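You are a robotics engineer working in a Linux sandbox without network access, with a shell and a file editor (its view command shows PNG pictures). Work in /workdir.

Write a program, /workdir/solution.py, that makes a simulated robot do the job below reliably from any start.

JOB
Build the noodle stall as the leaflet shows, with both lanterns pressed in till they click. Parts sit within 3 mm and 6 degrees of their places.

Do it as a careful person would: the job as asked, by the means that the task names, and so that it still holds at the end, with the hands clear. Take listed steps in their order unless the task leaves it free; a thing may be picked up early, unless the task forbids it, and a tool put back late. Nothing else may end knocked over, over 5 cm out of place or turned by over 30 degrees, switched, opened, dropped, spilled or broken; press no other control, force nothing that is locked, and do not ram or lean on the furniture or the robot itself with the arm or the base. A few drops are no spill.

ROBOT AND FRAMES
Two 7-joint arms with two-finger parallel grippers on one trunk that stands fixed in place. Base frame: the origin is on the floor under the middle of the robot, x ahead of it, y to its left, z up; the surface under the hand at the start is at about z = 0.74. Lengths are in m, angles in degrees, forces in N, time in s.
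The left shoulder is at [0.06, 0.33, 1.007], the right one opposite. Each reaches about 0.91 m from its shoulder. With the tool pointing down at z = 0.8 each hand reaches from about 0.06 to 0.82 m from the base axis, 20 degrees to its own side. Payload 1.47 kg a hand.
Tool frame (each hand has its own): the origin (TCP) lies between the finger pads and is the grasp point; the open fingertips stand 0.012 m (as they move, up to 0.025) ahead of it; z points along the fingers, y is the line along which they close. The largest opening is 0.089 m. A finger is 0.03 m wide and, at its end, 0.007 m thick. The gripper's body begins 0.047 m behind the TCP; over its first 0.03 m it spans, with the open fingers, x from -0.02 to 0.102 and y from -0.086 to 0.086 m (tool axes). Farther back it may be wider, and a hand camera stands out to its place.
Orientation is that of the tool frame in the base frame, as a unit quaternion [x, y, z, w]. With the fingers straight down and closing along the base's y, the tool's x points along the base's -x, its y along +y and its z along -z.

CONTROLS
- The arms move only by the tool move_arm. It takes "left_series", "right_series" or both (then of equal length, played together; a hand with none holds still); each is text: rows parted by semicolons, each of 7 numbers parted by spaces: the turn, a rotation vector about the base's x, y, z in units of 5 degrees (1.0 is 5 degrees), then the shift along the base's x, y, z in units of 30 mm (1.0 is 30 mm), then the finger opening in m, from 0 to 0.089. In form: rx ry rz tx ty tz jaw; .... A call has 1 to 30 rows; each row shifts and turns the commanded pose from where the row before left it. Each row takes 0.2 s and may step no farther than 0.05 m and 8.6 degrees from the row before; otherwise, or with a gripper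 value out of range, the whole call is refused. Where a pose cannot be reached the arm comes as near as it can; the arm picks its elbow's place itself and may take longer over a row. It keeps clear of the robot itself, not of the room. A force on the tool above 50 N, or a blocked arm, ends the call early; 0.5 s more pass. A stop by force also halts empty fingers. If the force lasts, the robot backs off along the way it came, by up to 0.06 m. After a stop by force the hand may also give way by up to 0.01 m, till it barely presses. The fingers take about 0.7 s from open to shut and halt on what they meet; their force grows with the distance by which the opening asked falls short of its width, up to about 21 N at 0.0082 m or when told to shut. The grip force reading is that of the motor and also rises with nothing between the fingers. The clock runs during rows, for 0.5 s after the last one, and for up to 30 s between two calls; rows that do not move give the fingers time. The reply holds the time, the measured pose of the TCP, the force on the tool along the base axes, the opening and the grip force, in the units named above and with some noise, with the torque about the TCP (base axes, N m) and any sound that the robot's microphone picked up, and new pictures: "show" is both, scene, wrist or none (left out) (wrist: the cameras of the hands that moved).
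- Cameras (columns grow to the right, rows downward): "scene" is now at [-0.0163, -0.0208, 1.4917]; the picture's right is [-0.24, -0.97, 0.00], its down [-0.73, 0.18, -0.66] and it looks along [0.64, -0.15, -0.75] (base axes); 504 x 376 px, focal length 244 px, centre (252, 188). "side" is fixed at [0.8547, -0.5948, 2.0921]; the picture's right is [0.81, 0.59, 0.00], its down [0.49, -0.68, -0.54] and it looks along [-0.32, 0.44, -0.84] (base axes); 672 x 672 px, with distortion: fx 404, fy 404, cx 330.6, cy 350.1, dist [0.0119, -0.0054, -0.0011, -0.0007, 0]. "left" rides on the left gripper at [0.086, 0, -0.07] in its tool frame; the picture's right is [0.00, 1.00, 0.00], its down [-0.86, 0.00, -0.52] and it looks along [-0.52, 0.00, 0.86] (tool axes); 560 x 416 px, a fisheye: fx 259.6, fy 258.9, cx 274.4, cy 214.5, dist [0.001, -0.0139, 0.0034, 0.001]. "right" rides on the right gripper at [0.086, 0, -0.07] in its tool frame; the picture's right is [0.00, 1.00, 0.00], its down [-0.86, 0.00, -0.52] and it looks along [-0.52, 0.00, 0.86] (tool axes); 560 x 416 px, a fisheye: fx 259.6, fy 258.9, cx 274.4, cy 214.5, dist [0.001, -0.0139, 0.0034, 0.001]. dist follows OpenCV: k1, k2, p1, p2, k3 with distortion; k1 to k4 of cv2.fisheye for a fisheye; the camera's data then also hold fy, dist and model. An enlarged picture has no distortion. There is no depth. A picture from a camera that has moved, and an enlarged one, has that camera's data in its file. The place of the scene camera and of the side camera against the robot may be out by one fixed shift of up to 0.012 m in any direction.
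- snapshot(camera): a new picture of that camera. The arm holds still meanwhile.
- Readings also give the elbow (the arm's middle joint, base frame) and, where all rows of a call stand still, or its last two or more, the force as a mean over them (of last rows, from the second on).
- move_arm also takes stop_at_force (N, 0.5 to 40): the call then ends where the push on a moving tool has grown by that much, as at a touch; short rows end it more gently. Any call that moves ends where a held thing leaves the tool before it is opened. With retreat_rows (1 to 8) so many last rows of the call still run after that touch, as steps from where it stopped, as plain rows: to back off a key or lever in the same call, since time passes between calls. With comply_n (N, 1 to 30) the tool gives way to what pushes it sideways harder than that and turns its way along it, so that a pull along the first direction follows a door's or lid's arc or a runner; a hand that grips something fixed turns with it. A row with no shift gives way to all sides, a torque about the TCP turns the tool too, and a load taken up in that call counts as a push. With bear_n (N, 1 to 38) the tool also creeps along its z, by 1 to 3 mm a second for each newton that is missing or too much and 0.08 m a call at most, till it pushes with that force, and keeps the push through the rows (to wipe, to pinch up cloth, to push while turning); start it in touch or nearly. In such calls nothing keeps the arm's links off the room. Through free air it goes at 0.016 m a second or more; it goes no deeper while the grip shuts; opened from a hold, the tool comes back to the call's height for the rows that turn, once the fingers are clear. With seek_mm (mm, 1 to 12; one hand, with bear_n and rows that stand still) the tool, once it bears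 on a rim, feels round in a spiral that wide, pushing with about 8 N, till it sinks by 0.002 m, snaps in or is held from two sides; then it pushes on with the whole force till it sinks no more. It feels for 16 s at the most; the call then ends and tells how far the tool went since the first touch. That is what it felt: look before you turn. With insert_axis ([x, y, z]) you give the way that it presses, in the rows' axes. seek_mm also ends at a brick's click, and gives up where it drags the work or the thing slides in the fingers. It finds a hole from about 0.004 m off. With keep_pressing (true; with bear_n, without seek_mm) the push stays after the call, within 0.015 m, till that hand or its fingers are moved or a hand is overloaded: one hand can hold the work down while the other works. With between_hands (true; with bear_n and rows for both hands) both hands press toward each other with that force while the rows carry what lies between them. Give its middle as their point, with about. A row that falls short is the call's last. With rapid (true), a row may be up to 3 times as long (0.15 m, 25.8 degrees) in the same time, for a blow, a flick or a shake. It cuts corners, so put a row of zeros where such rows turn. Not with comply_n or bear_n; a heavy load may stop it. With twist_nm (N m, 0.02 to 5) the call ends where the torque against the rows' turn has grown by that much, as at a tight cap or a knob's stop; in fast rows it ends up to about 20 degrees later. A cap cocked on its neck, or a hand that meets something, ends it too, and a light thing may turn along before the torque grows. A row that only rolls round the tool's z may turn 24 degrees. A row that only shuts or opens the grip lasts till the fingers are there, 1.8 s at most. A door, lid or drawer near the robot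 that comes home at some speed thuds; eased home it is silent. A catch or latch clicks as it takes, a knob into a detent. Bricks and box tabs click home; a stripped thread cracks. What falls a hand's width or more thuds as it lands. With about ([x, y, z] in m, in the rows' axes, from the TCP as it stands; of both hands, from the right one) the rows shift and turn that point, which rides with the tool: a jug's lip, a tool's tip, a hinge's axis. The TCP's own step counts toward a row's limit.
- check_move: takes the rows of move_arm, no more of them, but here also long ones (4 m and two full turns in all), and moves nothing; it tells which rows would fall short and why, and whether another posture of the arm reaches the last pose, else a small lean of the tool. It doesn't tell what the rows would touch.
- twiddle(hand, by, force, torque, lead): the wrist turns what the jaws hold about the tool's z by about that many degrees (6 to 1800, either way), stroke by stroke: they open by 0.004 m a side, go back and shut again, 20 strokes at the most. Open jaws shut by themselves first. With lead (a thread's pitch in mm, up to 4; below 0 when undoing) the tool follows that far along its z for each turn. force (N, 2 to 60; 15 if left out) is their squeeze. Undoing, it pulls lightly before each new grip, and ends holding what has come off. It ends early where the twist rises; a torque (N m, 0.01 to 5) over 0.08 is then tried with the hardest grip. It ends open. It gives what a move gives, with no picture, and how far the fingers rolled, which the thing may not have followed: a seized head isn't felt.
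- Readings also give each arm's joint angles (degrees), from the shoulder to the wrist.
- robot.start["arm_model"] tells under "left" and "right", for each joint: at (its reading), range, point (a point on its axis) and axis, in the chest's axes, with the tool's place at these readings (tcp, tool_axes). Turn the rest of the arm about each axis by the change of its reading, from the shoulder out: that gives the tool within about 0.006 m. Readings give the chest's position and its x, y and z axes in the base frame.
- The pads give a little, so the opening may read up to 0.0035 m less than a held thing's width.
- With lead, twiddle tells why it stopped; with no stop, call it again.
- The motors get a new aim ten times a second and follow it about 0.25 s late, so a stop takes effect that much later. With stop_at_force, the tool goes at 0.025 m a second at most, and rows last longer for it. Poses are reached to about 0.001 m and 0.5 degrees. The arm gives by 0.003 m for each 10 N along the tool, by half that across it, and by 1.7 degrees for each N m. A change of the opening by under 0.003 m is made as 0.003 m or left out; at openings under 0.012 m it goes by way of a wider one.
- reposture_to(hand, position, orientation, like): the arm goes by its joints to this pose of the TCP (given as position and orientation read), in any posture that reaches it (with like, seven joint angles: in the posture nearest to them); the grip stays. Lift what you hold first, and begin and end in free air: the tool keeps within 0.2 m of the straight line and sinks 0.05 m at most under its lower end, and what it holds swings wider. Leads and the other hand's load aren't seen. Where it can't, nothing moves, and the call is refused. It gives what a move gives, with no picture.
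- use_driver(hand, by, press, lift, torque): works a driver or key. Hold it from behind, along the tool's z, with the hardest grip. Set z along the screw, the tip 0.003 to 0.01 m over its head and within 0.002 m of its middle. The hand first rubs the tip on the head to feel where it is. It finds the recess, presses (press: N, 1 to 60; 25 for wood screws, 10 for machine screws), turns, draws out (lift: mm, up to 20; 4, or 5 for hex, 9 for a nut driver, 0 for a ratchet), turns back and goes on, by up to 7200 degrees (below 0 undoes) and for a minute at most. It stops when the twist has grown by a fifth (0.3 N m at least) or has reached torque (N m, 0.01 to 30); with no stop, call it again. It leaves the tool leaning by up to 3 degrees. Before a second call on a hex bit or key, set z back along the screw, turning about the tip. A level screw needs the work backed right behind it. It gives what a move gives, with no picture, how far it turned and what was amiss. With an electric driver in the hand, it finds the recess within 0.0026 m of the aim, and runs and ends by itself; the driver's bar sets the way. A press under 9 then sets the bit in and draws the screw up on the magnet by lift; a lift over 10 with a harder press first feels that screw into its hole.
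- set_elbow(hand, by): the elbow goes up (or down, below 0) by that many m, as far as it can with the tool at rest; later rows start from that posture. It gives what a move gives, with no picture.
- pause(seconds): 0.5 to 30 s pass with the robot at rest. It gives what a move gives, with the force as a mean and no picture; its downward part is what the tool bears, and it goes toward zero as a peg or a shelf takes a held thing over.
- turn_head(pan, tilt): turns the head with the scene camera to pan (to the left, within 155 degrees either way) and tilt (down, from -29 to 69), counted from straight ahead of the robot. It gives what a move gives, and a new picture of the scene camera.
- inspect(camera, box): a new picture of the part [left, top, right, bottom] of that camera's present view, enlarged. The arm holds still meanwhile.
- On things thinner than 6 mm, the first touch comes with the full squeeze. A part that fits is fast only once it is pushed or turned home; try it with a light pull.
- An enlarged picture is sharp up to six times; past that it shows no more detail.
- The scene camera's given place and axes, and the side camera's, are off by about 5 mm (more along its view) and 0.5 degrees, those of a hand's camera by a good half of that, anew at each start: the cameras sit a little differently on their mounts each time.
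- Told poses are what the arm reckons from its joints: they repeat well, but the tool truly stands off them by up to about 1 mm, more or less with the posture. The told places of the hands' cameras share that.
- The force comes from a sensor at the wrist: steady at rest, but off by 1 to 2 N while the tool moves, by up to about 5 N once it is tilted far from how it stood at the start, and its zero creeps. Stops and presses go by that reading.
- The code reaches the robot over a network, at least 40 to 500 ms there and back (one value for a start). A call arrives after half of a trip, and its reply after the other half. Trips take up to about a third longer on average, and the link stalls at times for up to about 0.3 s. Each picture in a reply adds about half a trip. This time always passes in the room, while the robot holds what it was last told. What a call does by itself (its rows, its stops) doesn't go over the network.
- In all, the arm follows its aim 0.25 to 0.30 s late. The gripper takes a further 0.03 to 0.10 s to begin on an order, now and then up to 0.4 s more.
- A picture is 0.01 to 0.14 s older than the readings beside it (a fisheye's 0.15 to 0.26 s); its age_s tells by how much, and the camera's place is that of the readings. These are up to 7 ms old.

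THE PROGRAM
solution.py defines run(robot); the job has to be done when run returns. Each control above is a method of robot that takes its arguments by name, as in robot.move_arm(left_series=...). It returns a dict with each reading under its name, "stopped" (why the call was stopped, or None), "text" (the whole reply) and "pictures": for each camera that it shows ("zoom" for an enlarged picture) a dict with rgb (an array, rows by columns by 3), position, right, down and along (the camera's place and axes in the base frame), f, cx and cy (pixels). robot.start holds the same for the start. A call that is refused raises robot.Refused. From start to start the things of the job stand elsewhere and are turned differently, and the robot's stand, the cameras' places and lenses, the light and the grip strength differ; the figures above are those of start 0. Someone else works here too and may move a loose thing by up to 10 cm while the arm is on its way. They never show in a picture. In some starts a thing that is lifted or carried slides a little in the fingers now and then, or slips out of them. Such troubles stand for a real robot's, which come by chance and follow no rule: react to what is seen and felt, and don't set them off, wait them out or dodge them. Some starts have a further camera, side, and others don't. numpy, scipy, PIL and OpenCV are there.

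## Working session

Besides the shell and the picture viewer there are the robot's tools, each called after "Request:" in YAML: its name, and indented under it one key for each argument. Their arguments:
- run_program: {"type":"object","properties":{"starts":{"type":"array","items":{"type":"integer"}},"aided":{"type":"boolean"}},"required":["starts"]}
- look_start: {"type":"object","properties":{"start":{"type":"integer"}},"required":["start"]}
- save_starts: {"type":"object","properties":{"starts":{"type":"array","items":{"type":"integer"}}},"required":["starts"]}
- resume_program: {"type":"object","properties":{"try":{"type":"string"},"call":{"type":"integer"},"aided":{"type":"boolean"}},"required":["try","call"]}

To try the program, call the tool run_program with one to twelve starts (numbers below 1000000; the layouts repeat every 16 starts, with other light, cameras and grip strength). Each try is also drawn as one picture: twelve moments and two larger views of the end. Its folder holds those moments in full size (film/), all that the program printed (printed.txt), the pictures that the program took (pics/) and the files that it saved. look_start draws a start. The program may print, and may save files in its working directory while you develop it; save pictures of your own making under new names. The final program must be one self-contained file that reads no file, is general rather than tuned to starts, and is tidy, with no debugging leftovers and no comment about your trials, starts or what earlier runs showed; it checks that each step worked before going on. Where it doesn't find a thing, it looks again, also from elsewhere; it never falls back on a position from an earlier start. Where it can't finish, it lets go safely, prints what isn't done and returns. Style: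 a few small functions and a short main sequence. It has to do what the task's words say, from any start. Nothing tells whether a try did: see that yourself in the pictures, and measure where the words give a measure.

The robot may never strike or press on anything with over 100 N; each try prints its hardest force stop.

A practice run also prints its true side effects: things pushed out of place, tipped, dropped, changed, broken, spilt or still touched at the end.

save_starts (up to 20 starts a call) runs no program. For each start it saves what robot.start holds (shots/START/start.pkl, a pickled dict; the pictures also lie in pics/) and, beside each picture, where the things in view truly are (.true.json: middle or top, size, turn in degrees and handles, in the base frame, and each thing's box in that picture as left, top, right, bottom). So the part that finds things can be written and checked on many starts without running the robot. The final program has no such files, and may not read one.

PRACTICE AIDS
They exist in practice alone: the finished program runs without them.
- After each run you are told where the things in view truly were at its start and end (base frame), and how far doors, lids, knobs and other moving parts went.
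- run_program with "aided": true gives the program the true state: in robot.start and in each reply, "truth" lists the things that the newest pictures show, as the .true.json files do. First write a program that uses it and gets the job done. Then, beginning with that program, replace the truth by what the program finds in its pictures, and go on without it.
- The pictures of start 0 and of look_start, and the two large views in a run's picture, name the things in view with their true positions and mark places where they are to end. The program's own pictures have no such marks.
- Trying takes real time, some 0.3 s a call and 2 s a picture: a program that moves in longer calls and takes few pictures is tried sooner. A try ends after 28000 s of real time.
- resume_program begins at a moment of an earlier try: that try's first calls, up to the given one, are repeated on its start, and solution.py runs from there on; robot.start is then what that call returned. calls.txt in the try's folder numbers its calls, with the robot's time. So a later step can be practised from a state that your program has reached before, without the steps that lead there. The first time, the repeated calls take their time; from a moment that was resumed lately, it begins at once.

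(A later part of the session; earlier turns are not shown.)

```bash
cd /workdir; cat src/d_arm.py src/e_plan.py
```

```text
# ---------------------------------------------------------------- the arms

DOWN = pose(turn=180 * Y)
LOOKING_JAW, WIDEST_JAW = 60, 88
STILL = [0] * 6


def fingertip(opening):
    """How far the fingertips stand ahead of the tool point."""
    return np.sqrt(55 ** 2 - (opening / 2 - 9) ** 2) - 29.9


@lru_cache(None)
def gripper(narrow, wide):
    """The room that the hand takes up, in the tool frame, while it opens from narrow to wide."""
    tip, root, solids = fingertip(narrow), fingertip(wide), []
    for side in PAIR:
        def ring(dx, outer, z):
            outer = min(wide / 2 + outer, 90)
            return oblong(dx, outer - narrow / 2, z, y=side * (outer + narrow / 2) / 2)
        solids += [Solid(BLACK, ring(31, 7, root - 45), ring(31, 7, tip - 3), ring(26, 7, tip)),
                   Solid(BLACK, ring(20, 13, root - 45), ring(20, 13, tip - 10)),
                   Solid(BLACK, ring(30, 19, root - 55), ring(30, 19, tip - 37)),
                   Solid(BLACK, ring(26, 55, -95), ring(26, 55, tip - 55), ring(26, 30, tip - 44))]
    solids += [Solid(WHITE, oblong(84, 112, -155), oblong(80, 112, -85), oblong(58, 110, -42, x=5)),
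               box(BLACK, 30, 50, -122, -78, x=-46), lathe(WHITE, (48, -290), (48, -155)),
               beam(BLACK, 34, (70, -61), (30, -115), (30, -145), (116, -100), (116, -61))]
    return Kind("hand", Shape(*solids), BLACK, downs=())


def steps_to(start, end, length, turn=6):
    """Poses on the straight way to the end, at most this far apart."""
    shift, about = end[:3, 3] - start[:3, 3], rotvec(end @ inv(start))
    count = int(max(norm(shift) / length, norm(about) / turn)) + 1
    shares = np.arange(1, count + 1)[:, None] / count
    return list(pose(start[:3, 3] + shares * shift, shares * about) @ pose(turn=rotvec(start)))


class Arm:
    """One arm with its gripper and camera. aim is the pose it was last told, T the pose it reports."""

    def __init__(self, robot, side):
        self.robot, self.side, self.load, self.drift = robot, side, None, np.eye(4)
        joints = robot.start["arm_model"][side]
        self.shoulder = (np.array(robot.start["chest position"]) + joints["point"][1]) * 1000
        self.roll_sign = np.sign(np.dot(joints["axis"][6], joints["tool_axes"][2]))
        self.turn_sign = np.sign(joints["axis"][0][2])
        self.read(robot.start)
        self.aim, self.jaw, self.bias = self.T, self.width, self.force
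        self.lens = robot.start["pictures"][side]
        self.mount, self.correction = inv(self.T) @ camera_pose(self.lens), np.eye(4)

    def read(self, reply):
        def value(name):
            return np.array(reply[f"{self.side}_{name}"], float)
        turn = Rotation.from_quat(value("orientation")).as_rotvec(degrees=True)
        self.T = self.drift @ pose(value("position") * 1000, turn)
        self.width, self.force = float(value("gripper_width")) * 1000, value("contact_force")
        self.elbow, self.joints = value("elbow") * 1000, value("joint angles")
        self.roll = self.roll_sign * self.joints[6]
        self.stopped, self.text = reply["stopped"], reply["text"]
        if self.load:
            self.load.T = self.T @ self.hold

    def posture(self, T):
        """With the elbow up: the strain of these tool poses (inf: out of reach), the roll, wrist and elbow."""
        axis = T[..., :3, 2]
        flange = T[..., :3, 3] - 247 * axis
        forearm = unit(flange - self.shoulder)
        for _ in range(5):
            offset = unit(forearm - dot(forearm, axis)[..., None] * axis)
            wrist = flange - 76 * offset
            out, reach = unit(wrist - self.shoulder), norm(wrist - self.shoulder, axis=-1)
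            up = unit(Z - out[..., 2:] * out)
            bend = np.arccos(((reach ** 2 + 351 ** 2 - 298 ** 2) / (702 * reach)).clip(-1, 1))[..., None]
            forearm = np.cos(bend + 0.22) * out - np.sin(bend + 0.22) * up
        roll = np.degrees(np.arctan2(-dot(offset, T[..., :3, 1]), dot(offset, T[..., :3, 0])))
        twist = angle(np.cross(axis, forearm), np.cross(out, up))
        limits = [(reach - 590) / 48, (310 - reach) / 48, (210 - norm((wrist - self.shoulder)[..., :2], axis=-1)) / 80,
                  (280 - norm(wrist - self.shoulder * (1, -1, 1), axis=-1)) / 100, (twist - 75) / 40,
                  (45 - angle(forearm, axis)) / 20, (angle(forearm, axis) - 130) / 22]
        strain = sum(np.where(limit > 1, np.inf, 2 * limit.clip(0) ** 2) for limit in limits)
        return strain, roll, wrist, wrist - 351 * (np.cos(bend) * out - np.sin(bend) * up)

    def strain(self, T):
        strain, roll = self.posture(T)[:2]
        return strain + np.interp(np.abs(roll), (120, 140, 160, 172), (0, 0.3, 1, 6), right=np.inf)

    def hand(self):
        return Thing(gripper(round(self.width), round(self.width)), self.T)

    def outline(self):
        """Points on the hand and on what it holds, in the tool frame."""
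        width = round(self.width if self.load else self.jaw)
        points = gripper(width, width).shape.outline
        return np.r_[points, carry(self.hold, self.load.shape.outline)] if self.load else points

    def rows(self, path):
        poses = np.array([self.aim, *path])
        return np.c_[rotvec(poses[1:] @ inv(poses[:-1])) / 5, np.diff(poses[:, :3, 3], axis=0) / 30]

    def series(self, rows):
        lines = (" ".join(f"{value:.5f}" for value in [*row, self.jaw / 1000]) for row in rows)
        return {f"{self.side}_series": "; ".join(lines)}

    def reaches(self, path):
        try:
            return "short" not in self.robot.check_move(**self.series(self.rows(path)))["text"]
        except self.robot.Refused:
            return False

    def send(self, rows, **options):
        self.read(self.robot.move_arm(**self.series(rows), **options))
        if self.load and self.width < (self.span + self.jaw) / 2:
            part, self.load, self.aim = self.load, None, self.T
            part.lost = True
            raise Trouble(f"the {part.kind.name} slipped out of the fingers")

    def follow(self, path, **options):
        """Run through the poses, one a row. Returns whether it got to the end."""
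        for i in range(0, len(path), 29):
            poses = path[i:i + 29]
            self.send([*self.rows(poses), STILL], **options)
            self.aim = poses[-1]
            offset = inv(self.aim) @ self.T
            off = max(norm(offset[:3, 3]), 2 * norm(rotvec(offset)))
            if self.stopped or off > 1.8 and not options:
                self.aim = self.T
            if self.stopped or off > 10:
                return False
        return True

    def move(self, T, length=20):
        if not self.follow(steps_to(self.aim, T, length)):
            raise Trouble(f"the {self.side} arm did not get through")

    def settle(self, T, within=0.35):
        """Move to the pose and take out what the readings say is left over."""
        self.move(T, 8)
        for _ in range(3):
            offset = inv(T) @ self.T
            if norm((self.T - T)[:2, 3]) < within and norm(rotvec(offset)) < within:
                break
            self.move(self.aim @ inv(offset), 8)
        self.bias = self.force

    def lower(self, distance, force, length, way=-Z):
        """Go straight down, or that way, until something resists. Returns whether anything did."""
        start, before = self.aim, self.T
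        if self.follow(steps_to(start, pose(distance * way) @ start, length), stop_at_force=force):
            return False
        self.aim = pose(dot((self.T - before)[:3, 3], way) * way) @ start
        return True

    def relax(self):
        """Give way until nothing pushes on the tool."""
        for _ in range(4):
            push = self.force - self.bias
            if norm(push) > 1.6:
                self.send([np.r_[0, 0, 0, push * 0.4 / 30], STILL])
        self.aim = self.T

    def press(self, force):
        """Push down with this force while giving way to the sides. Returns whether something clicked."""
        self.send([STILL] * 8, bear_n=force, comply_n=1.5, insert_axis=[0, 0, -1])
        clicked = "snap" in self.text or "click" in self.text
        self.relax()
        return clicked

    def seek(self, radius, force):
        """Feel round for the hole under what the hand holds, and push it down there."""
        self.send([STILL], bear_n=force, seek_mm=radius, insert_axis=[0, 0, -1])
        self.relax()

    def dab(self, distance):
        """Go down very gently. Where something catches, try a little to one side after another."""
        start = self.aim
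        for count in range(1, 20):
            if not self.lower(self.aim[2, 3] - start[2, 3] + distance, 1, 1):
                self.move(raised(start, -distance))
                return True
            aside = carry(spins(137.5 * count), 0.5 * count ** 0.5 * X)
            self.move(raised(pose(aside) @ start, self.aim[2, 3] - start[2, 3] + 1.5))
        return False

    def grip(self, opening):
        self.jaw = opening
        self.send([STILL])

    def lift_elbow(self):
        shortfall = self.posture(self.T)[3][2] - self.elbow[2]
        if shortfall > 20:
            self.read(self.robot.set_elbow(hand=self.side, by=(shortfall - 8) / 1000))
            self.aim = self.T

    def twisted(self):
        return np.abs(self.joints[[0, 2, 4]]).max() > 110 or self.joints[5] < 10

    def untwist(self):
        """Change to a posture that leaves every joint room to turn. The hand must be in free air."""
        T = inv(self.drift) @ self.aim
        x, y, _ = T[:3, 3] - self.shoulder
        like = [40 + self.turn_sign * np.degrees(np.arctan2(y, x)), -35, -35, 125, -20, 80,
                self.roll_sign * self.posture(self.aim)[1]]
        with suppress(self.robot.Refused):
            self.read(self.robot.reposture_to(hand=self.side, position=(T[:3, 3] / 1000).tolist(), like=like,
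                                              orientation=Rotation.from_matrix(T[:3, :3]).as_quat().tolist()))
            self.aim = self.T

    def look(self, points):
        """An enlarged picture that shows these points."""
        local = carry(inv(self.T @ self.mount), points)
        pixels = unit(local[:, :2]) * np.radians(angle(local, Z)).clip(0, 0.8)[:, None] * self.lens["f"]
        picture = enlarge(self.robot, self.side, self.lens, pixels)
        return View(picture, self.drift @ camera_pose(picture) @ self.correction, [self.hand()])

    def correct(self, change):
        """Take it that the arm stands off its readings by this much more."""
        self.drift, self.T, self.aim = change @ self.drift, change @ self.T, change @ self.aim
        if self.load:
            self.load.T = self.T @ self.hold


class Head:
    """The head's camera. drift is how far it stands off its told pose."""

    def __init__(self, robot):
        self.robot, self.lens, self.drift = robot, robot.start["pictures"]["scene"], np.eye(4)

    def turn(self, pan):
        self.lens = self.robot.turn_head(pan=pan, tilt=48)["pictures"]["scene"]

    def look(self, points=None):
        """An enlarged picture that shows these points, or all that there is to see."""
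        local = np.array([(-9, -9, 1), (9, 9, 1)]) if points is None else \
            carry(inv(self.drift @ camera_pose(self.lens)), points)
        picture = enlarge(self.robot, "scene", self.lens, local[:, :2] / local[:, 2:] * self.lens["f"])
        return View(picture, self.drift @ camera_pose(picture))

    def correct(self, change):
        self.drift = change @ self.drift


def enlarge(robot, camera, lens, pixels):
    """The part of a camera's view round these pixels, which are counted from its centre."""
    size, centre = np.array(lens["rgb"].shape[1::-1]), np.array([lens["cx"], lens["cy"]])
    low, high = pixels.min(0) + centre, pixels.max(0) + centre
    half = np.maximum((high - low) / 2 + 10, 48).clip(0, size / 2)
    middle = ((low + high) / 2).clip(half, size - half)
    corners = np.r_[middle - half, middle + half].astype(int).tolist()
    return robot.inspect(camera=camera, box=corners)["pictures"]["zoom"]


# ---------------------------------------------------------------- planning

JAWS = pose(turn=180 * unit(X + Y))
GAP = 5


class Ground:
    """A height map of things, in cells of 1 mm, widened by several margins."""
    CORNER, SIZE, MARGINS = np.array([-200, -900]), np.array([1400, 1700]), (2, 5, 9, 16, 55)

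    def __init__(self, things, level):
        heights = np.full(self.SIZE, level, np.float32)
        for thing in things:
            for solid in thing.shape.solids:
                corners = carry(thing.T, solid.corners)[:, :2] - self.CORNER
                low, high = (np.clip(v, 0, self.SIZE).astype(int) for v in (corners.min(0), corners.max(0) + 2))
                x, y = (axis + corner for axis, corner in zip(np.ogrid[low[0]:high[0], low[1]:high[1]], self.CORNER))
                top, bottom = np.full(high - low, np.inf), np.full(high - low, -np.inf)
                for a, b, c, d in solid.planes @ inv(thing.T):
                    if c > 1e-4:
                        top = np.minimum(top, (a * x + b * y + d) / -c)
                    else:
                        bottom = np.maximum(bottom, (a * x + b * y + d) / max(-c, 1e-4))
                patch = heights[low[0]:high[0], low[1]:high[1]]
                np.maximum(patch, top, out=patch, where=top >= bottom)
        self.level, self.maps = level, {}
        for before, margin in zip((0,) + self.MARGINS, self.MARGINS):
            form = cv2.MORPH_ELLIPSE if margin < 20 else cv2.MORPH_RECT
            heights = cv2.dilate(heights, cv2.getStructuringElement(form, (2 * (margin - before) + 1,) * 2))
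            self.maps[margin] = heights

    def overlap(self, points, margin):
        """How far each set of points must rise to clear everything within that margin sideways."""
        i, j = np.moveaxis((points[..., :2] - self.CORNER + 0.5).clip(0, self.SIZE - 1).astype(int), -1, 0)
        return (self.maps[margin][i, j] - points[..., 2]).max(-1)

    def has_room(self, shape, T):
        return np.mean(self.overlap(carry(T, shape.skin)[:, None], 2) > 5) < 0.15

    def lay(self, shape, T):
        """The pose in which something laid down like this comes to rest, tilted by what lies under it."""
        middle = carry(T, shape.skin.mean(0))
        tilts = np.multiply.outer(range(0, 40, 3), carry(spins(range(0, 360, 15)), X)).reshape(-1, 3)
        poses = pose(middle, tilts) @ pose(-middle) @ T
        lifts = self.overlap(carry(poses, shape.outline), 2)
        return raised(poses[lifts.argmin()], lifts.min())

    def arm_overlap(self, arm, poses):
        wrist, elbow = arm.posture(poses)[2:]
        return self.overlap(np.stack([wrist + share * (elbow - wrist) for share in (0, 0.2, 0.4)], -2), 55) + 60

    def crowding(self, arm, poses, hand):
        """A cost for how near the hand comes to things at these poses (inf: it touches)."""
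        points = carry(poses, hand.shape.outline)
        costs = [np.where(self.overlap(points, margin) > -gap, cost, 0)
                 for margin, gap, cost in ((2, 1.5, np.inf), (5, 2, 3), (9, 4, 1), (55, -800, np.inf))]
        return sum(costs) + np.where(self.arm_overlap(arm, poses) > 0, np.inf, 0)

    def rise(self, arm, poses, points):
        """How far these poses must rise for the hand and its load to pass freely."""
        return np.maximum(self.overlap(carry(poses, points), 16) + 14, self.arm_overlap(arm, poses))


def sweep(start, end, whole_turns, bulge, power):
    """Tool poses from start to end, turning about the vertical by so many whole turns more.

    The higher the power, the more upright the tool is on the way.
    """
    leans = [swing(-Z, T[:3, 2]) for T in (start, end)]
    begin, finish = (pose(turn=-lean) @ pose(turn=rotvec(T)) for lean, T in zip(leans, (start, end)))
    yaw, shift = rotvec(finish @ inv(begin))[2] + 360 * whole_turns, (end - start)[:3, 3]
    tilting = norm(leans[1] - leans[0]) if power == 1 else power * norm(leans, axis=1).max()
    t = np.linspace(0, 1, int(max((norm(shift) + 3 * norm(bulge)) / 24, (abs(yaw) + tilting) / 7)) + 2)[:, None]
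    at = start[:3, 3] + t * shift + np.sin(np.pi * t) * bulge
    return pose(at, (1 - t) ** power * leans[0] + t ** power * leans[1]) @ spins(t[:, 0] * yaw) @ begin


def route(arm, end, ground, points, onward=()):
    """The lowest free way for the hand to that pose: straight up, across, and straight down.

    The arm must be able to go on from there through the onward poses. None if there is no such way.
    """
    options = []
    for bulge, power, whole_turns in product((0 * X, -70 * X, 70 * X, 90 * Y, -90 * Y), (1, 4), (0, 1, -1)):
        path = sweep(arm.aim, end, whole_turns, bulge, power)
        roll = np.unwrap(arm.posture(path)[1], period=360)
        roll += 360 * np.round((arm.roll - roll[0]) / 360)
        over_loose = ground.level + 68 - carry(path, points)[..., 2].min(1)
        needed = path[:, 2, 3] + np.maximum(ground.rise(arm, path, points), over_loose).clip(0)
        apart = np.abs(np.subtract.outer(*[np.arange(len(path))] * 2))
        path[:, 2, 3] = (needed - 15 * (apart - 1).clip(0)).max(1)
        strain = arm.posture(path)[0].clip(0, 4).max() + (np.abs(roll[len(path) // 5:]).max() - 165).clip(0) / 10
        options.append((norm(bulge) + len(path) / 2 + np.ptp(np.r_[path[:, 2, 3], end[2, 3]]) + 20 * strain, path))
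    for _, path in sorted(options, key=first)[:16]:
        if arm.reaches([*path[:-1:len(path) // 22 + 1], path[-1], end, *onward]):
            return steps_to(arm.aim, path[0], 20) + list(path) + steps_to(path[-1], end, 20)
    return None


Grip = namedtuple("Grip", "pose width opening cost")


def grip_on(kind, frame, bite, gap, cost):
    """The grip that closes along the frame's x axis, comes along its -z and passes its origin by the bite."""
    points = carry(inv(frame), kind.shape.outline)
    between = points[(np.abs(points[:, 1]) < 15) & (points[:, 2] > -bite) & (points[:, 2] < 25)]
    width = int(round(np.ptp(between[:, 0]))) if len(between) else 0
    if not 3 < width < WIDEST_JAW - 2:
        return None
    T = frame @ pose((between[:, 0].max() - width / 2) * X) @ JAWS @ pose((bite - fingertip(width)) * Z)
    grip = Grip(T, width, min(max(width + 2 * gap, 16), WIDEST_JAW), cost)
    hand = open_hand(grip).shape
    clash = kind.shape.contains(carry(T, hand.outline)) or hand.contains(carry(inv(T), kind.shape.outline))
    return None if clash else grip


def open_hand(grip):
    return gripper(grip.width + 1, grip.opening)


@lru_cache(None)
def proper_grips(kind):
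    """The grips by which such a part can be put in, in the part's frame."""
    pitches = range(-180, 180, 10) if kind.round else range(-40, 41, 10)
    grips = []
    for shift, pitch, flip, bite, aside in product(kind.shifts, pitches, (0, 180), kind.bites, kind.asides):
        frame = pose(kind.hub + shift * Y, pitch * X) @ spins(flip) @ pose(aside * Y)
        end_on = max(0, 1 - angle(carry(frame, (0, 86, 70 + fingertip(kind.width) - bite)) - kind.hub, Z) / 40)
        cost = abs(shift) / 25 + abs(aside) / 14 + 2 * (1 - bite / kind.bites[0]) + 2 * end_on
        grips.append(grip_on(kind, frame, bite, GAP, cost))
    return [grip for grip in grips if grip]


@lru_cache(None)
def makeshift_grips(kind):
    """More grips, which are good enough to move such a part aside or hand it over."""
    grips, holds = [], [(0, kind.hub[2], X), *kind.holds]
    bites = (8, 4, 2) if kind.round else (8, 4, 2, 0, -1.5)
    for (y, z, across), pitch, flip, bite in product(holds, range(-180, 180, 15), (0, 180), bites):
        frame = pose((0, y, z), swing(X, across)) @ pose(turn=pitch * X) @ spins(flip)
        grips.append(grip_on(kind, frame, bite, 3, 1 + 6 / max(bite, 1.5)))
    return proper_grips(kind) + [grip for grip in grips if grip]


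class Station:
    """A place where a part is taken or put down, with the tool's poses there for each grip.

    failures are the arms and tool poses that did not work here before.
    """

    def __init__(self, kind, T, grips, ground, failures=()):
        lying = kind.round and abs(T[2, 2]) < 0.9
        level = spins(np.degrees(np.arctan2(-T[2, 0], T[2, 1])) if lying else 0)
        self.kind, self.grips, self.ground, self.failures, self.known = kind, grips, ground, failures, {}
        self.tools = T @ level @ kind.turns @ np.array([grip.pose for grip in grips])[:, None]

    def awkward(self, arm):
        """For each grip and each of the part's turns, what speaks against it for this arm."""
        if arm not in self.known:
            lean, cant = angle(self.tools[..., :3, 2], -Z), np.abs(self.tools[..., 2, 1])
            doubt = sum(1.5 + 3 * (dot(self.tools[..., :3, :3], tool[:3, :3]).sum(-1) > 2.8)
                        for other, tool in self.failures if other is arm)
            ruled_out = (lean > 62) | (cant > 0.3) & self.kind.round
            cost = np.where(ruled_out, np.inf, lean / 40 + (lean / 45) ** 2 + 10 * cant + doubt)
            tools = self.tools[np.isfinite(cost)]
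            cost[np.isfinite(cost)] += arm.strain(tools) + arm.strain(raised(tools, 60 + self.kind.sink))
            self.known[arm] = cost
        return self.known[arm]

    def choices(self, arm, grip):
        """The tool poses with this grip that the arm can take, and their whole costs."""
        if (arm, grip) not in self.known:
            cost = self.awkward(arm)[grip]
            tools = self.tools[grip][np.isfinite(cost)]
            cost = cost[np.isfinite(cost)] + self.ground.crowding(arm, tools, open_hand(self.grips[grip]))
            self.known[arm, grip] = tools[np.isfinite(cost)], cost[np.isfinite(cost)]
        return self.known[arm, grip]

    def options(self, arm):
        """For each grip that the arm can take here: its cost, the grip and the tool pose."""
        choices = [(grip, *self.choices(arm, i)) for i, grip in enumerate(self.grips)]
        return [(grip.cost + costs.min(), grip, tools[costs.argmin()]) for grip, tools, costs in choices if len(tools)]


# An arm takes a part from here to there, or drags it if there is no grip. relay is the other arm's transfer from there.
Transfer = namedtuple("Transfer", "cost arm grip here there final relay", defaults=(np.inf, *[None] * 4, True, None))


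def plan_transfer(start, end, arms):
    """The best arm, and its poses here and there, to take a part from one station to another in one grip."""
    best, costs = Transfer(), np.array([grip.cost for grip in start.grips])
    for rank, arm in enumerate(arms):
        least = rank + costs + start.awkward(arm).min(1) + end.awkward(arm).min(1)
        for grip in np.argsort(least):
            if least[grip] >= best.cost:
                break
            here, cost_here = start.choices(arm, grip)
            there, cost_there = end.choices(arm, grip) if len(here) else ((), ())
            if len(there):
                rolls = arm.posture(here)[1][:, None], arm.posture(there)[1]
                turning = np.abs(rolls[0] - rolls[1]) / 300 + np.abs(rolls[0] - arm.roll) / 600
                total = rank + costs[grip] + cost_here[:, None] + cost_there + turning
                i, j = np.unravel_index(np.argmin(total), total.shape)
                if total[i, j] < best.cost:
                    best = Transfer(total[i, j], arm, start.grips[grip], here[i], there[j])
    return best


def free_places(part, base, ground):
    """Pairs of poses on the mat to let the part go in and for it to rest in, near and well clear ones first."""
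    places = np.array(list(product(range(-210, 61, 30), range(-390, 391, 30), [MAT_TOP], range(0, 360, 30))))
    pairs = base @ pose(places[:, :3], places[:, 3:] * Z)[:, None, None] @ np.array(part.kind.stages)
    pairs = np.random.default_rng(part.detours).permutation(pairs.reshape(-1, 2, 4, 4))[:2500]
    x, y, _ = np.moveaxis(carry(inv(base) @ pairs[:, 1], part.shape.corners), -1, 0)
    on_mat = ((x > (-205 if part.kind.round else -230)) & (x < 80) & (np.abs(y) < 410)).all(1)
    pairs = pairs[on_mat & (ground.overlap(carry(pairs[:, 1], part.shape.outline), 16) < 1)]
    crowding = ground.overlap(carry(pairs[:, 1], part.shape.corners), 55).clip(10)
    return pairs[np.argsort(crowding + norm(pairs[:, 1, :3, 3] - part.hub, axis=1) / 10)]


def plan_direct(part, goal, arms, ground):
    """The transfer that takes the part to the goal in one grip."""
    end = Station(part.kind, goal, proper_grips(part.kind), ground, part.failed_puts)
    return plan_transfer(Station(part.kind, part.T, end.grips, ground, part.failed_takes), end, arms)


def plan_detour(part, goal, arms, base, ground):
    """The transfer to a place on the mat from which the part can be taken to the goal."""
    kind, best = part.kind, Transfer()
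    start = Station(kind, part.T, makeshift_grips(kind), ground, part.failed_takes)
    end = Station(kind, goal, proper_grips(kind), ground, part.failed_puts)
    if plan_transfer(start, start, arms).arm:
        for tried, (T, rest) in enumerate(free_places(part, base, ground)[:150]):
            if tried > 20 and best.cost < 40 + 6 * part.detours:
                break
            cost = 2 + 6 * part.detours + min(plan_transfer(Station(kind, rest, end.grips, ground), end, arms).cost, 40)
            if cost < best.cost:
                move = plan_transfer(start, Station(kind, raised(T, 3), start.grips, ground), arms)
                best = min(best, move._replace(cost=cost + move.cost, final=False), key=first)
    return best


def hands_apart(one, other):
    """Whether each of two hands can come to its grip on a part, and leave, while the other is there."""
    backs = pose(np.outer((0, -25, -50), Z))
    return not any(open_hand(a).shape.contains(carry(inv(a.pose) @ b.pose @ backs, open_hand(b).shape.outline), 6)
                   for a, b in ((one, other), (other, one)))


def plan_handover(part, goal, arms, ground):
    """The transfer that holds the part out in the air, for the other hand to take it to the goal."""
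    kind, best = part.kind, Transfer()
    start = Station(kind, part.T, makeshift_grips(kind), ground, part.failed_takes)
    end = Station(kind, goal, proper_grips(kind), ground, part.failed_puts)
    meetings = pose((400, 0, ground.level + 310), Rotation.random(3000, 0).as_rotvec(degrees=True)) @ pose(-kind.hub)

    def effort(arm, grip):
        tools = meetings @ grip.pose
        return arm.strain(tools) + (angle(tools[:, :3, 2], (100, -arm.shoulder[1], -300)) / 30) ** 2

    for giver, taker in (arms, arms[::-1]):
        pairs = [(20 + a[0] + b[0], *a[1:], *b[1:]) for a, b in product(start.options(giver), end.options(taker))]
        for cost, edgewise, here, proper, there in sorted(pairs, key=first)[:400]:
            edgewise = edgewise._replace(pose=inv(part.T) @ here)
            if cost + 1 < best.cost and hands_apart(edgewise, proper):
                costs = cost + effort(giver, edgewise) + effort(taker, proper)
                T = meetings[costs.argmin()]
                relay = Transfer(0, taker, proper, T @ proper.pose, there)
                move = Transfer(costs.min(), giver, edgewise, here, T @ edgewise.pose, False, relay)
                best = min(best, move, key=first)
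    return best


def plan_drag(part, arms, ground, floor):
    """The stroke with shut fingers on top of the part that gets it best clear of other things."""
    points, best = carry(part.T, part.shape.outline), Transfer()
    top = points[points[:, 2] > points[:, 2].max() - 1].mean(0)
    shifts = np.multiply.outer((20, 35, 50), carry(spins(range(0, 360, 15)), X)).reshape(-1, 3)
    touching = [(ground.overlap((points + share * shifts[:, None])[:, :, None], margin) > 2).mean(1)
                for share, margin in [*product((0.2, 0.4, 0.6, 0.8, 1), (2, 5)), (1, 9), (1, 16)]]
    tools = pose(top + (fingertip(0) + 1) * Z) @ spins(range(0, 360, 15)) @ DOWN
    for arm, (cost, shift) in product(arms, zip(30 * sum(touching) + norm(shifts, axis=1) / 50, shifts)):
        if np.isfinite(floor((top + 2 * shift)[None])):
            ends = tools, pose(shift) @ tools
            costs = cost + sum(arm.strain(T) + ground.crowding(arm, T, gripper(0, 0)) for T in ends)
            T = tools[costs.argmin()]
            best = min(best, Transfer(costs.min(), arm, None, T, pose(shift) @ T, False), key=first)
    return best


def plan_look(point, arms, ground, things, distance, slant, roll, aside):
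    """The arm and the tool pose to see the point from about that distance and slant, at about that roll."""
    leans = [0 * X] + [lean * carry(spins(way), X) for lean in (12, 25, 40) for way in range(0, 360, 30)]
    turns = (pose(turn=leans)[:, None] @ spins(range(0, 360, 15)) @ DOWN).reshape(-1, 4, 4)
    hand, options = gripper(LOOKING_JAW, LOOKING_JAW).shape.outline, []
    for (rank, arm), stretch in product(enumerate(arms), (1, 1.3, 1.7)):
        cameras = turns @ arm.mount
        sight = unit(cameras[:, :3, :3] @ (aside, -0.14, 1))
        poses = pose(point - stretch * distance * sight - cameras[:, :3, 3]) @ turns
        wanted = arm.roll if roll is None else roll
        costs = (2 * rank + 5 * (stretch - 1) + arm.strain(poses) + angle(turns[:, :3, 2], -Z) / 40
                 + np.abs(angle(sight, -Z) - slant) / 15 + np.abs(arm.posture(poses)[1] - wanted) / 60)
        options += [(cost, arm, T) for cost, T in zip(costs, poses) if cost < np.inf]
    for screens, (_, arm, T) in product((things, []), sorted(options, key=first)[:1500]):
        if ground.rise(arm, T, hand) < 0 and not hidden(point[None], (T @ arm.mount)[:3, 3], screens)[0]:
            return arm, T
    raise Trouble("no free place to look from")
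```

```bash
cd /workdir; cat src/f_bench.py
```

```text
# ---------------------------------------------------------------- the bench

SHOULDER = Kind("shoulder", Shape(lathe(WHITE, (85, -400), (85, 70))), WHITE, downs=())
TABLE_HEIGHT = 740
SPOTS = [(-180, -170, 20), (-180, -420, 20), (80, -420, 20), (80, -170, 20),
         (40, 100, 20), (20, 320, 20), (-180, 320, 20), (-180, 70, 20)]

# How far a pose may be off, in shifts and turns.
TUMBLED = (7, 7, 7, 10, 10, 7)                  # a part that fell
SPOTTED = (3, 3, 3, 4, 4, 5)                    # one that was just found by its colour
RESTING = (4, 4, 1.5, 2, 2, 5)                  # one that was seen from afar
STEADY = (1, 1, 0.7, 0.7, 0.7, 1)               # one that stands in a known place
HELD = (2, 0.7, 2, 1.5, 3, 1.5)                 # one in the hand, along the tool's axes
SLID = np.array((7, 0.7, 7, 1.5, 10, 1.5))      # one that slid in the fingers
TIED = (2, 2, 1.5, 0.1, 0.1, 0.3)               # the base, since a camera last saw it


class Bench:
    """What the robot knows of its bench, and its means of looking and moving there."""

    def __init__(self, robot):
        self.head, self.arms, self.busy = Head(robot), [Arm(robot, "right"), Arm(robot, "left")], None
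        self.base, self.leaflet, self.parts = Thing(BASE), Thing(LEAFLET), [Thing(kind) for kind, _ in PACKED]

    def things(self, *without):
        """Everything whose place is known, but for these."""
        fixed = [Thing(SHOULDER, pose(arm.shoulder)) for arm in self.arms] + [Thing(BENCH, self.base.T)]
        fixed += [arm.hand() for arm in self.arms if arm.load and arm.load not in without]
        return [t for t in fixed + [self.base, self.leaflet] + self.parts if t.T is not None and t not in without]

    def ground(self, *without):
        return Ground(self.things(*without), self.base.T[2, 3] + TABLE_TOP)

    def floor(self, points, level=None):
        """The height of the table, mat or base under these points (NaN off the table); the mat's for None."""
        if level:
            return level if points is None else np.where(norm(points[:, :2], axis=1) < 1000, level, np.nan)
        if points is None:
            return self.base.T[2, 3] + MAT_TOP
        x, y, _ = carry(inv(self.base.T), points[:, :2] @ np.eye(2, 3)).T
        zones = [(abs(x + 20) < 85) & (abs(y) < 100), (abs(x + 75.5) < 163.5) & (abs(y) < 418),
                 (abs(x - 50) < 335) & (abs(y) < 620) & ((x < 110) | (y > -360))]
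        heights = self.base.T[2, 3] + np.select(zones, (0, MAT_TOP, TABLE_TOP), np.nan)
        if self.leaflet.T is not None:
            x, y, _ = carry(inv(self.leaflet.T), points[:, :2] @ np.eye(2, 3) + self.leaflet.T[2, 3] * Z).T
            heights[(x > 0) & (abs(y) < 210)] = np.nan
        return heights

    def headroom(self, arm, T, least):
        """How far over that pose the hand, and what it holds, is in free air."""
        return max(least, self.ground(arm.load).rise(arm, T, arm.outline()))

    def travel(self, arm, T, onward=()):
        """Take the hand, and what it holds, to that pose. The other arm is put out of the way first."""
        if self.busy not in (arm, None):
            self.park(self.busy)
        self.busy = arm
        self.arms.sort(key=lambda other: other is not arm)
        if not self.steer(arm, T, onward):
            self.park(arm)
            self.busy = arm
            if not self.steer(arm, T, onward):
                raise Trouble(f"there is no free way for the {arm.side} arm")

    def steer(self, arm, T, onward=()):
        arm.lift_elbow()
        path = route(arm, T, self.ground(arm.load), arm.outline(), onward)
        if path and not arm.follow(path):
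            raise Trouble(f"the {arm.side} arm did not get through")
        arm.lift_elbow()
        return bool(path)

    def parking(self, arm):
        """A pose out of the other arm's way, from which the hand's camera sees the base."""
        aside = np.clip(arm.shoulder[1], max(-250, self.base.T[1, 3] - 460 - arm.shoulder[1]), 250)
        at = arm.shoulder + (np.sqrt(310 ** 2 - aside ** 2), aside, 220)
        x, y, _ = self.base.hub - at
        return pose(at, np.degrees(np.arctan2(y, x)) * Z) @ pose(turn=-20 * Y) @ DOWN @ pose(200 * Z)

    def park(self, arm):
        arm.jaw = arm.jaw if arm.load else WIDEST_JAW
        if not self.steer(arm, self.parking(arm)):
            arm.move(raised(arm.aim, max(0, self.base.T[2, 3] + 380 - arm.T[2, 3])))
            arm.untwist()
            if not self.steer(arm, self.parking(arm)):
                raise Trouble(f"the {arm.side} arm cannot get out of the way")
        if arm.twisted():
            arm.untwist()
        self.busy = None

    def look_at(self, point, radius, distance=250, slant=22, roll=None, aside=0, arms=None, past=()):
        """Bring a hand camera before the point and picture what lies round it."""
        arm, T = plan_look(point, arms or self.arms, self.ground(), self.things(*past), distance, slant, roll, aside)
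        arm.jaw = LOOKING_JAW
        self.travel(arm, T)
        return arm.look(point + circle(radius, 0))

    def find(self, part, views):
        """Search the pictures for a part whose place is not known. Returns whether it was found."""
        kind, others, ground, fell = part.kind, self.things(part), self.ground(part), part.origin is not None
        colours, best = [view.colours(others) for view in views], (1.0, None)
        poses = guesses(kind, kind.rests + kind.leans * (fell and len(views) > 1), views, colours, self.floor)
        likely = [T for T in (part.T, part.origin, *poses) if T is not None and ground.has_room(part.shape, T)]
        trials = [(T, SPOTTED) for T in likely[:10]]
        for T in poses[:12] if fell else ():
            trials.append((T if ground.has_room(part.shape, T) else ground.lay(part.shape, T), TUMBLED))
        for part.T, spread in trials:
            support = fit(part, views, others, spread)
            support = support if spread is SPOTTED else fit(part, views, others, SPOTTED) - 0.05
            if support > 0.55 and np.isfinite(self.floor(carry(part.T, part.shape.skin))).mean() > 0.7:
                fill = colour_fill(part.shape, part.T[None], views, colours)[0]
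                best = max(best, (support + fill, part.T), key=first)
        part.T, part.lost = best[1], False
        if part.T is None:
            return False
        if kind is ROOF:
            part.T = max(part.T @ spins((0, 180)), key=lambda T: ribbing(T, views))
        sunk = self.floor(part.hub[None])[0] - part.corners[:, 2].min()
        part.T = raised(part.T, sunk if 0 < sunk < 4 else 0)
        return True

    def search(self, part):
        """Look for a part that is not where it was thought to be: there first, then all over the bench."""
        spots = carry(self.base.T, SPOTS)
        if part.T is not None:
            last = np.r_[part.hub[:2], spots[0, 2]]
            spots = np.r_[[last, last], spots[np.argsort(norm(spots - last, axis=1))]]
        looks = [*zip(spots, cycle([(0, None), (35, None)])), *zip(spots, cycle([(35, -90), (35, 90)]))]
        views, before = [], part.T
        for spot, (slant, roll) in looks:
            part.T = before
            views.append(self.look_at(spot, 170, 260, slant, roll))
            if self.find(part, views[-3:]):
                return
        raise DeadEnd(f"the {part.kind.name} is not to be seen")

    def watch(self, arm, points):
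        """Pictures of these points on the stall from this arm, the other arm and the head, all tied to the base."""
        whole, result = np.r_[carry(self.base.T, PLATE.corners), points], []
        for eye in (*sorted(self.arms, key=lambda other: other is not arm), self.head):
            views = [eye.look(whole)] + ([eye.look(points)] if eye is arm else [])
            for view in views:
                view.screens = [arm.hand()]
            if self.tie(eye, views) or eye is arm:
                result += views
        return result

    def tie(self, eye, views):
        """Correct a camera's pose by the base, if its pictures show enough of that. Returns whether they do."""
        seen, others = Thing(BASE, self.base.T), self.things(self.base)
        shown = carry(inv(seen.T), visible_edges(seen, views[0], others)[0])[:, :2]
        if not len(shown) or np.ptp(shown, axis=0).min() < 50 or fit(seen, views, others, TIED) < 0.55:
            return False
        change = self.base.T @ inv(seen.T)
        eye.correct(change)
        for view in views:
            view.T = change @ view.T
        return True

    def find_base(self):
        """Find the base with the head camera. If need be, turn the head and take the hands from before it."""
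        for pan in (0, -30, 30, 0):
            for T in self.base_guesses(self.head.look())[:4]:
                self.base.T = self.spot_base(self.head.look(carry(T, circle(220, 0))))
                if self.base.T is not None:
                    return
            self.head.turn(pan)
            for arm in self.arms:
                arm.follow(steps_to(arm.aim, pose(arm.shoulder + (320, 0, 60), rotvec(arm.aim)), 20))
        raise Trouble("the base is not to be seen")

    def base_guesses(self, view):
        return guesses(BASE_ON_MAT, BASE_ON_MAT.rests, [view], [view.colours([])],
                       lambda points: self.floor(points, TABLE_HEIGHT))

    def spot_base(self, view):
        return best_fit(BASE, self.base_guesses(view), [view], (8, 8, 5, 0, 0, 4), 0.6)

    def find_leaflet(self):
        """Clear the arms from before the head camera and find the leaflet, which stands behind the base."""
        for arm in self.arms:
            _, y, z = carry(inv(self.base.T), arm.T[:3, 3])
            arm.move(pose((0, max(0, -450 - y), max(0, 300 - z))) @ arm.aim)
        for arm in self.arms[::-1]:
            self.park(arm)
        view = self.head.look(carry(self.base.T, box(WHITE, 400, 600, -30, 280, 100).corners))
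        fit(self.base, [view], [], (4, 4, 4, 0, 0, 2))
        poses = [self.base.T @ pose((x, y, TABLE_TOP), yaw * Z)
                 for x, y, yaw in product((120, 180), (-50, 0, 50, 100), (-4, 4, 12))]
        self.leaflet.T = best_fit(LEAFLET, poses, [view], (25, 20, 2, 0, 1, 5), 0.5)

    def calibrate(self, arm, leading):
        """Find how the hand's camera sits on its mount, and the base's pose, from several sides."""
        looks = [(30, -125, 0.5), (20, -60, -0.5), (25, 0, 0.5), (48, 60, 0), (30, 125, -0.5)]
        views, before = [], self.base.T
        for slant, roll, aside in looks if arm.roll < 0 else reversed(looks):
            view = self.look_at(carry(self.base.T, -20 * X), 135, 240, slant, roll, aside, [arm], [self.base])
            seen = self.spot_base(view)
            if seen is not None:
                self.base.T = seen if leading else self.base.T
                views.append(view)
        if len(views) < 2:
            raise Trouble(f"the {arm.side} hand's camera does not show the base")
        told, seen = views[0].T, Thing(BASE, self.base.T)
        for _ in range(2):
            fit(seen, views, [], (4, 4, 4, 0.05, 0.05, 1), camera_spread=(3, 3, 3, 0.3, 0.3, 0.3))
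        arm.correction = inv(told) @ views[0].T
        if leading:
            change, self.base.T = seen.T @ inv(before), seen.T
            self.head.correct(change)
            if self.leaflet.T is not None:
                self.leaflet.T = change @ self.leaflet.T
        arm.correct(self.base.T @ inv(seen.T))

    def survey(self):
        """Look over the whole bench for the parts."""
        views = [self.look_at(spot, 200, 300) for spot in carry(self.base.T, SPOTS)]
        for part, (_, rack) in zip(self.parts, PACKED):
            part.T = rack and self.base.T @ pose(rack)
        for part in self.parts:
            if part.T is None:
                self.find(part, views)
```

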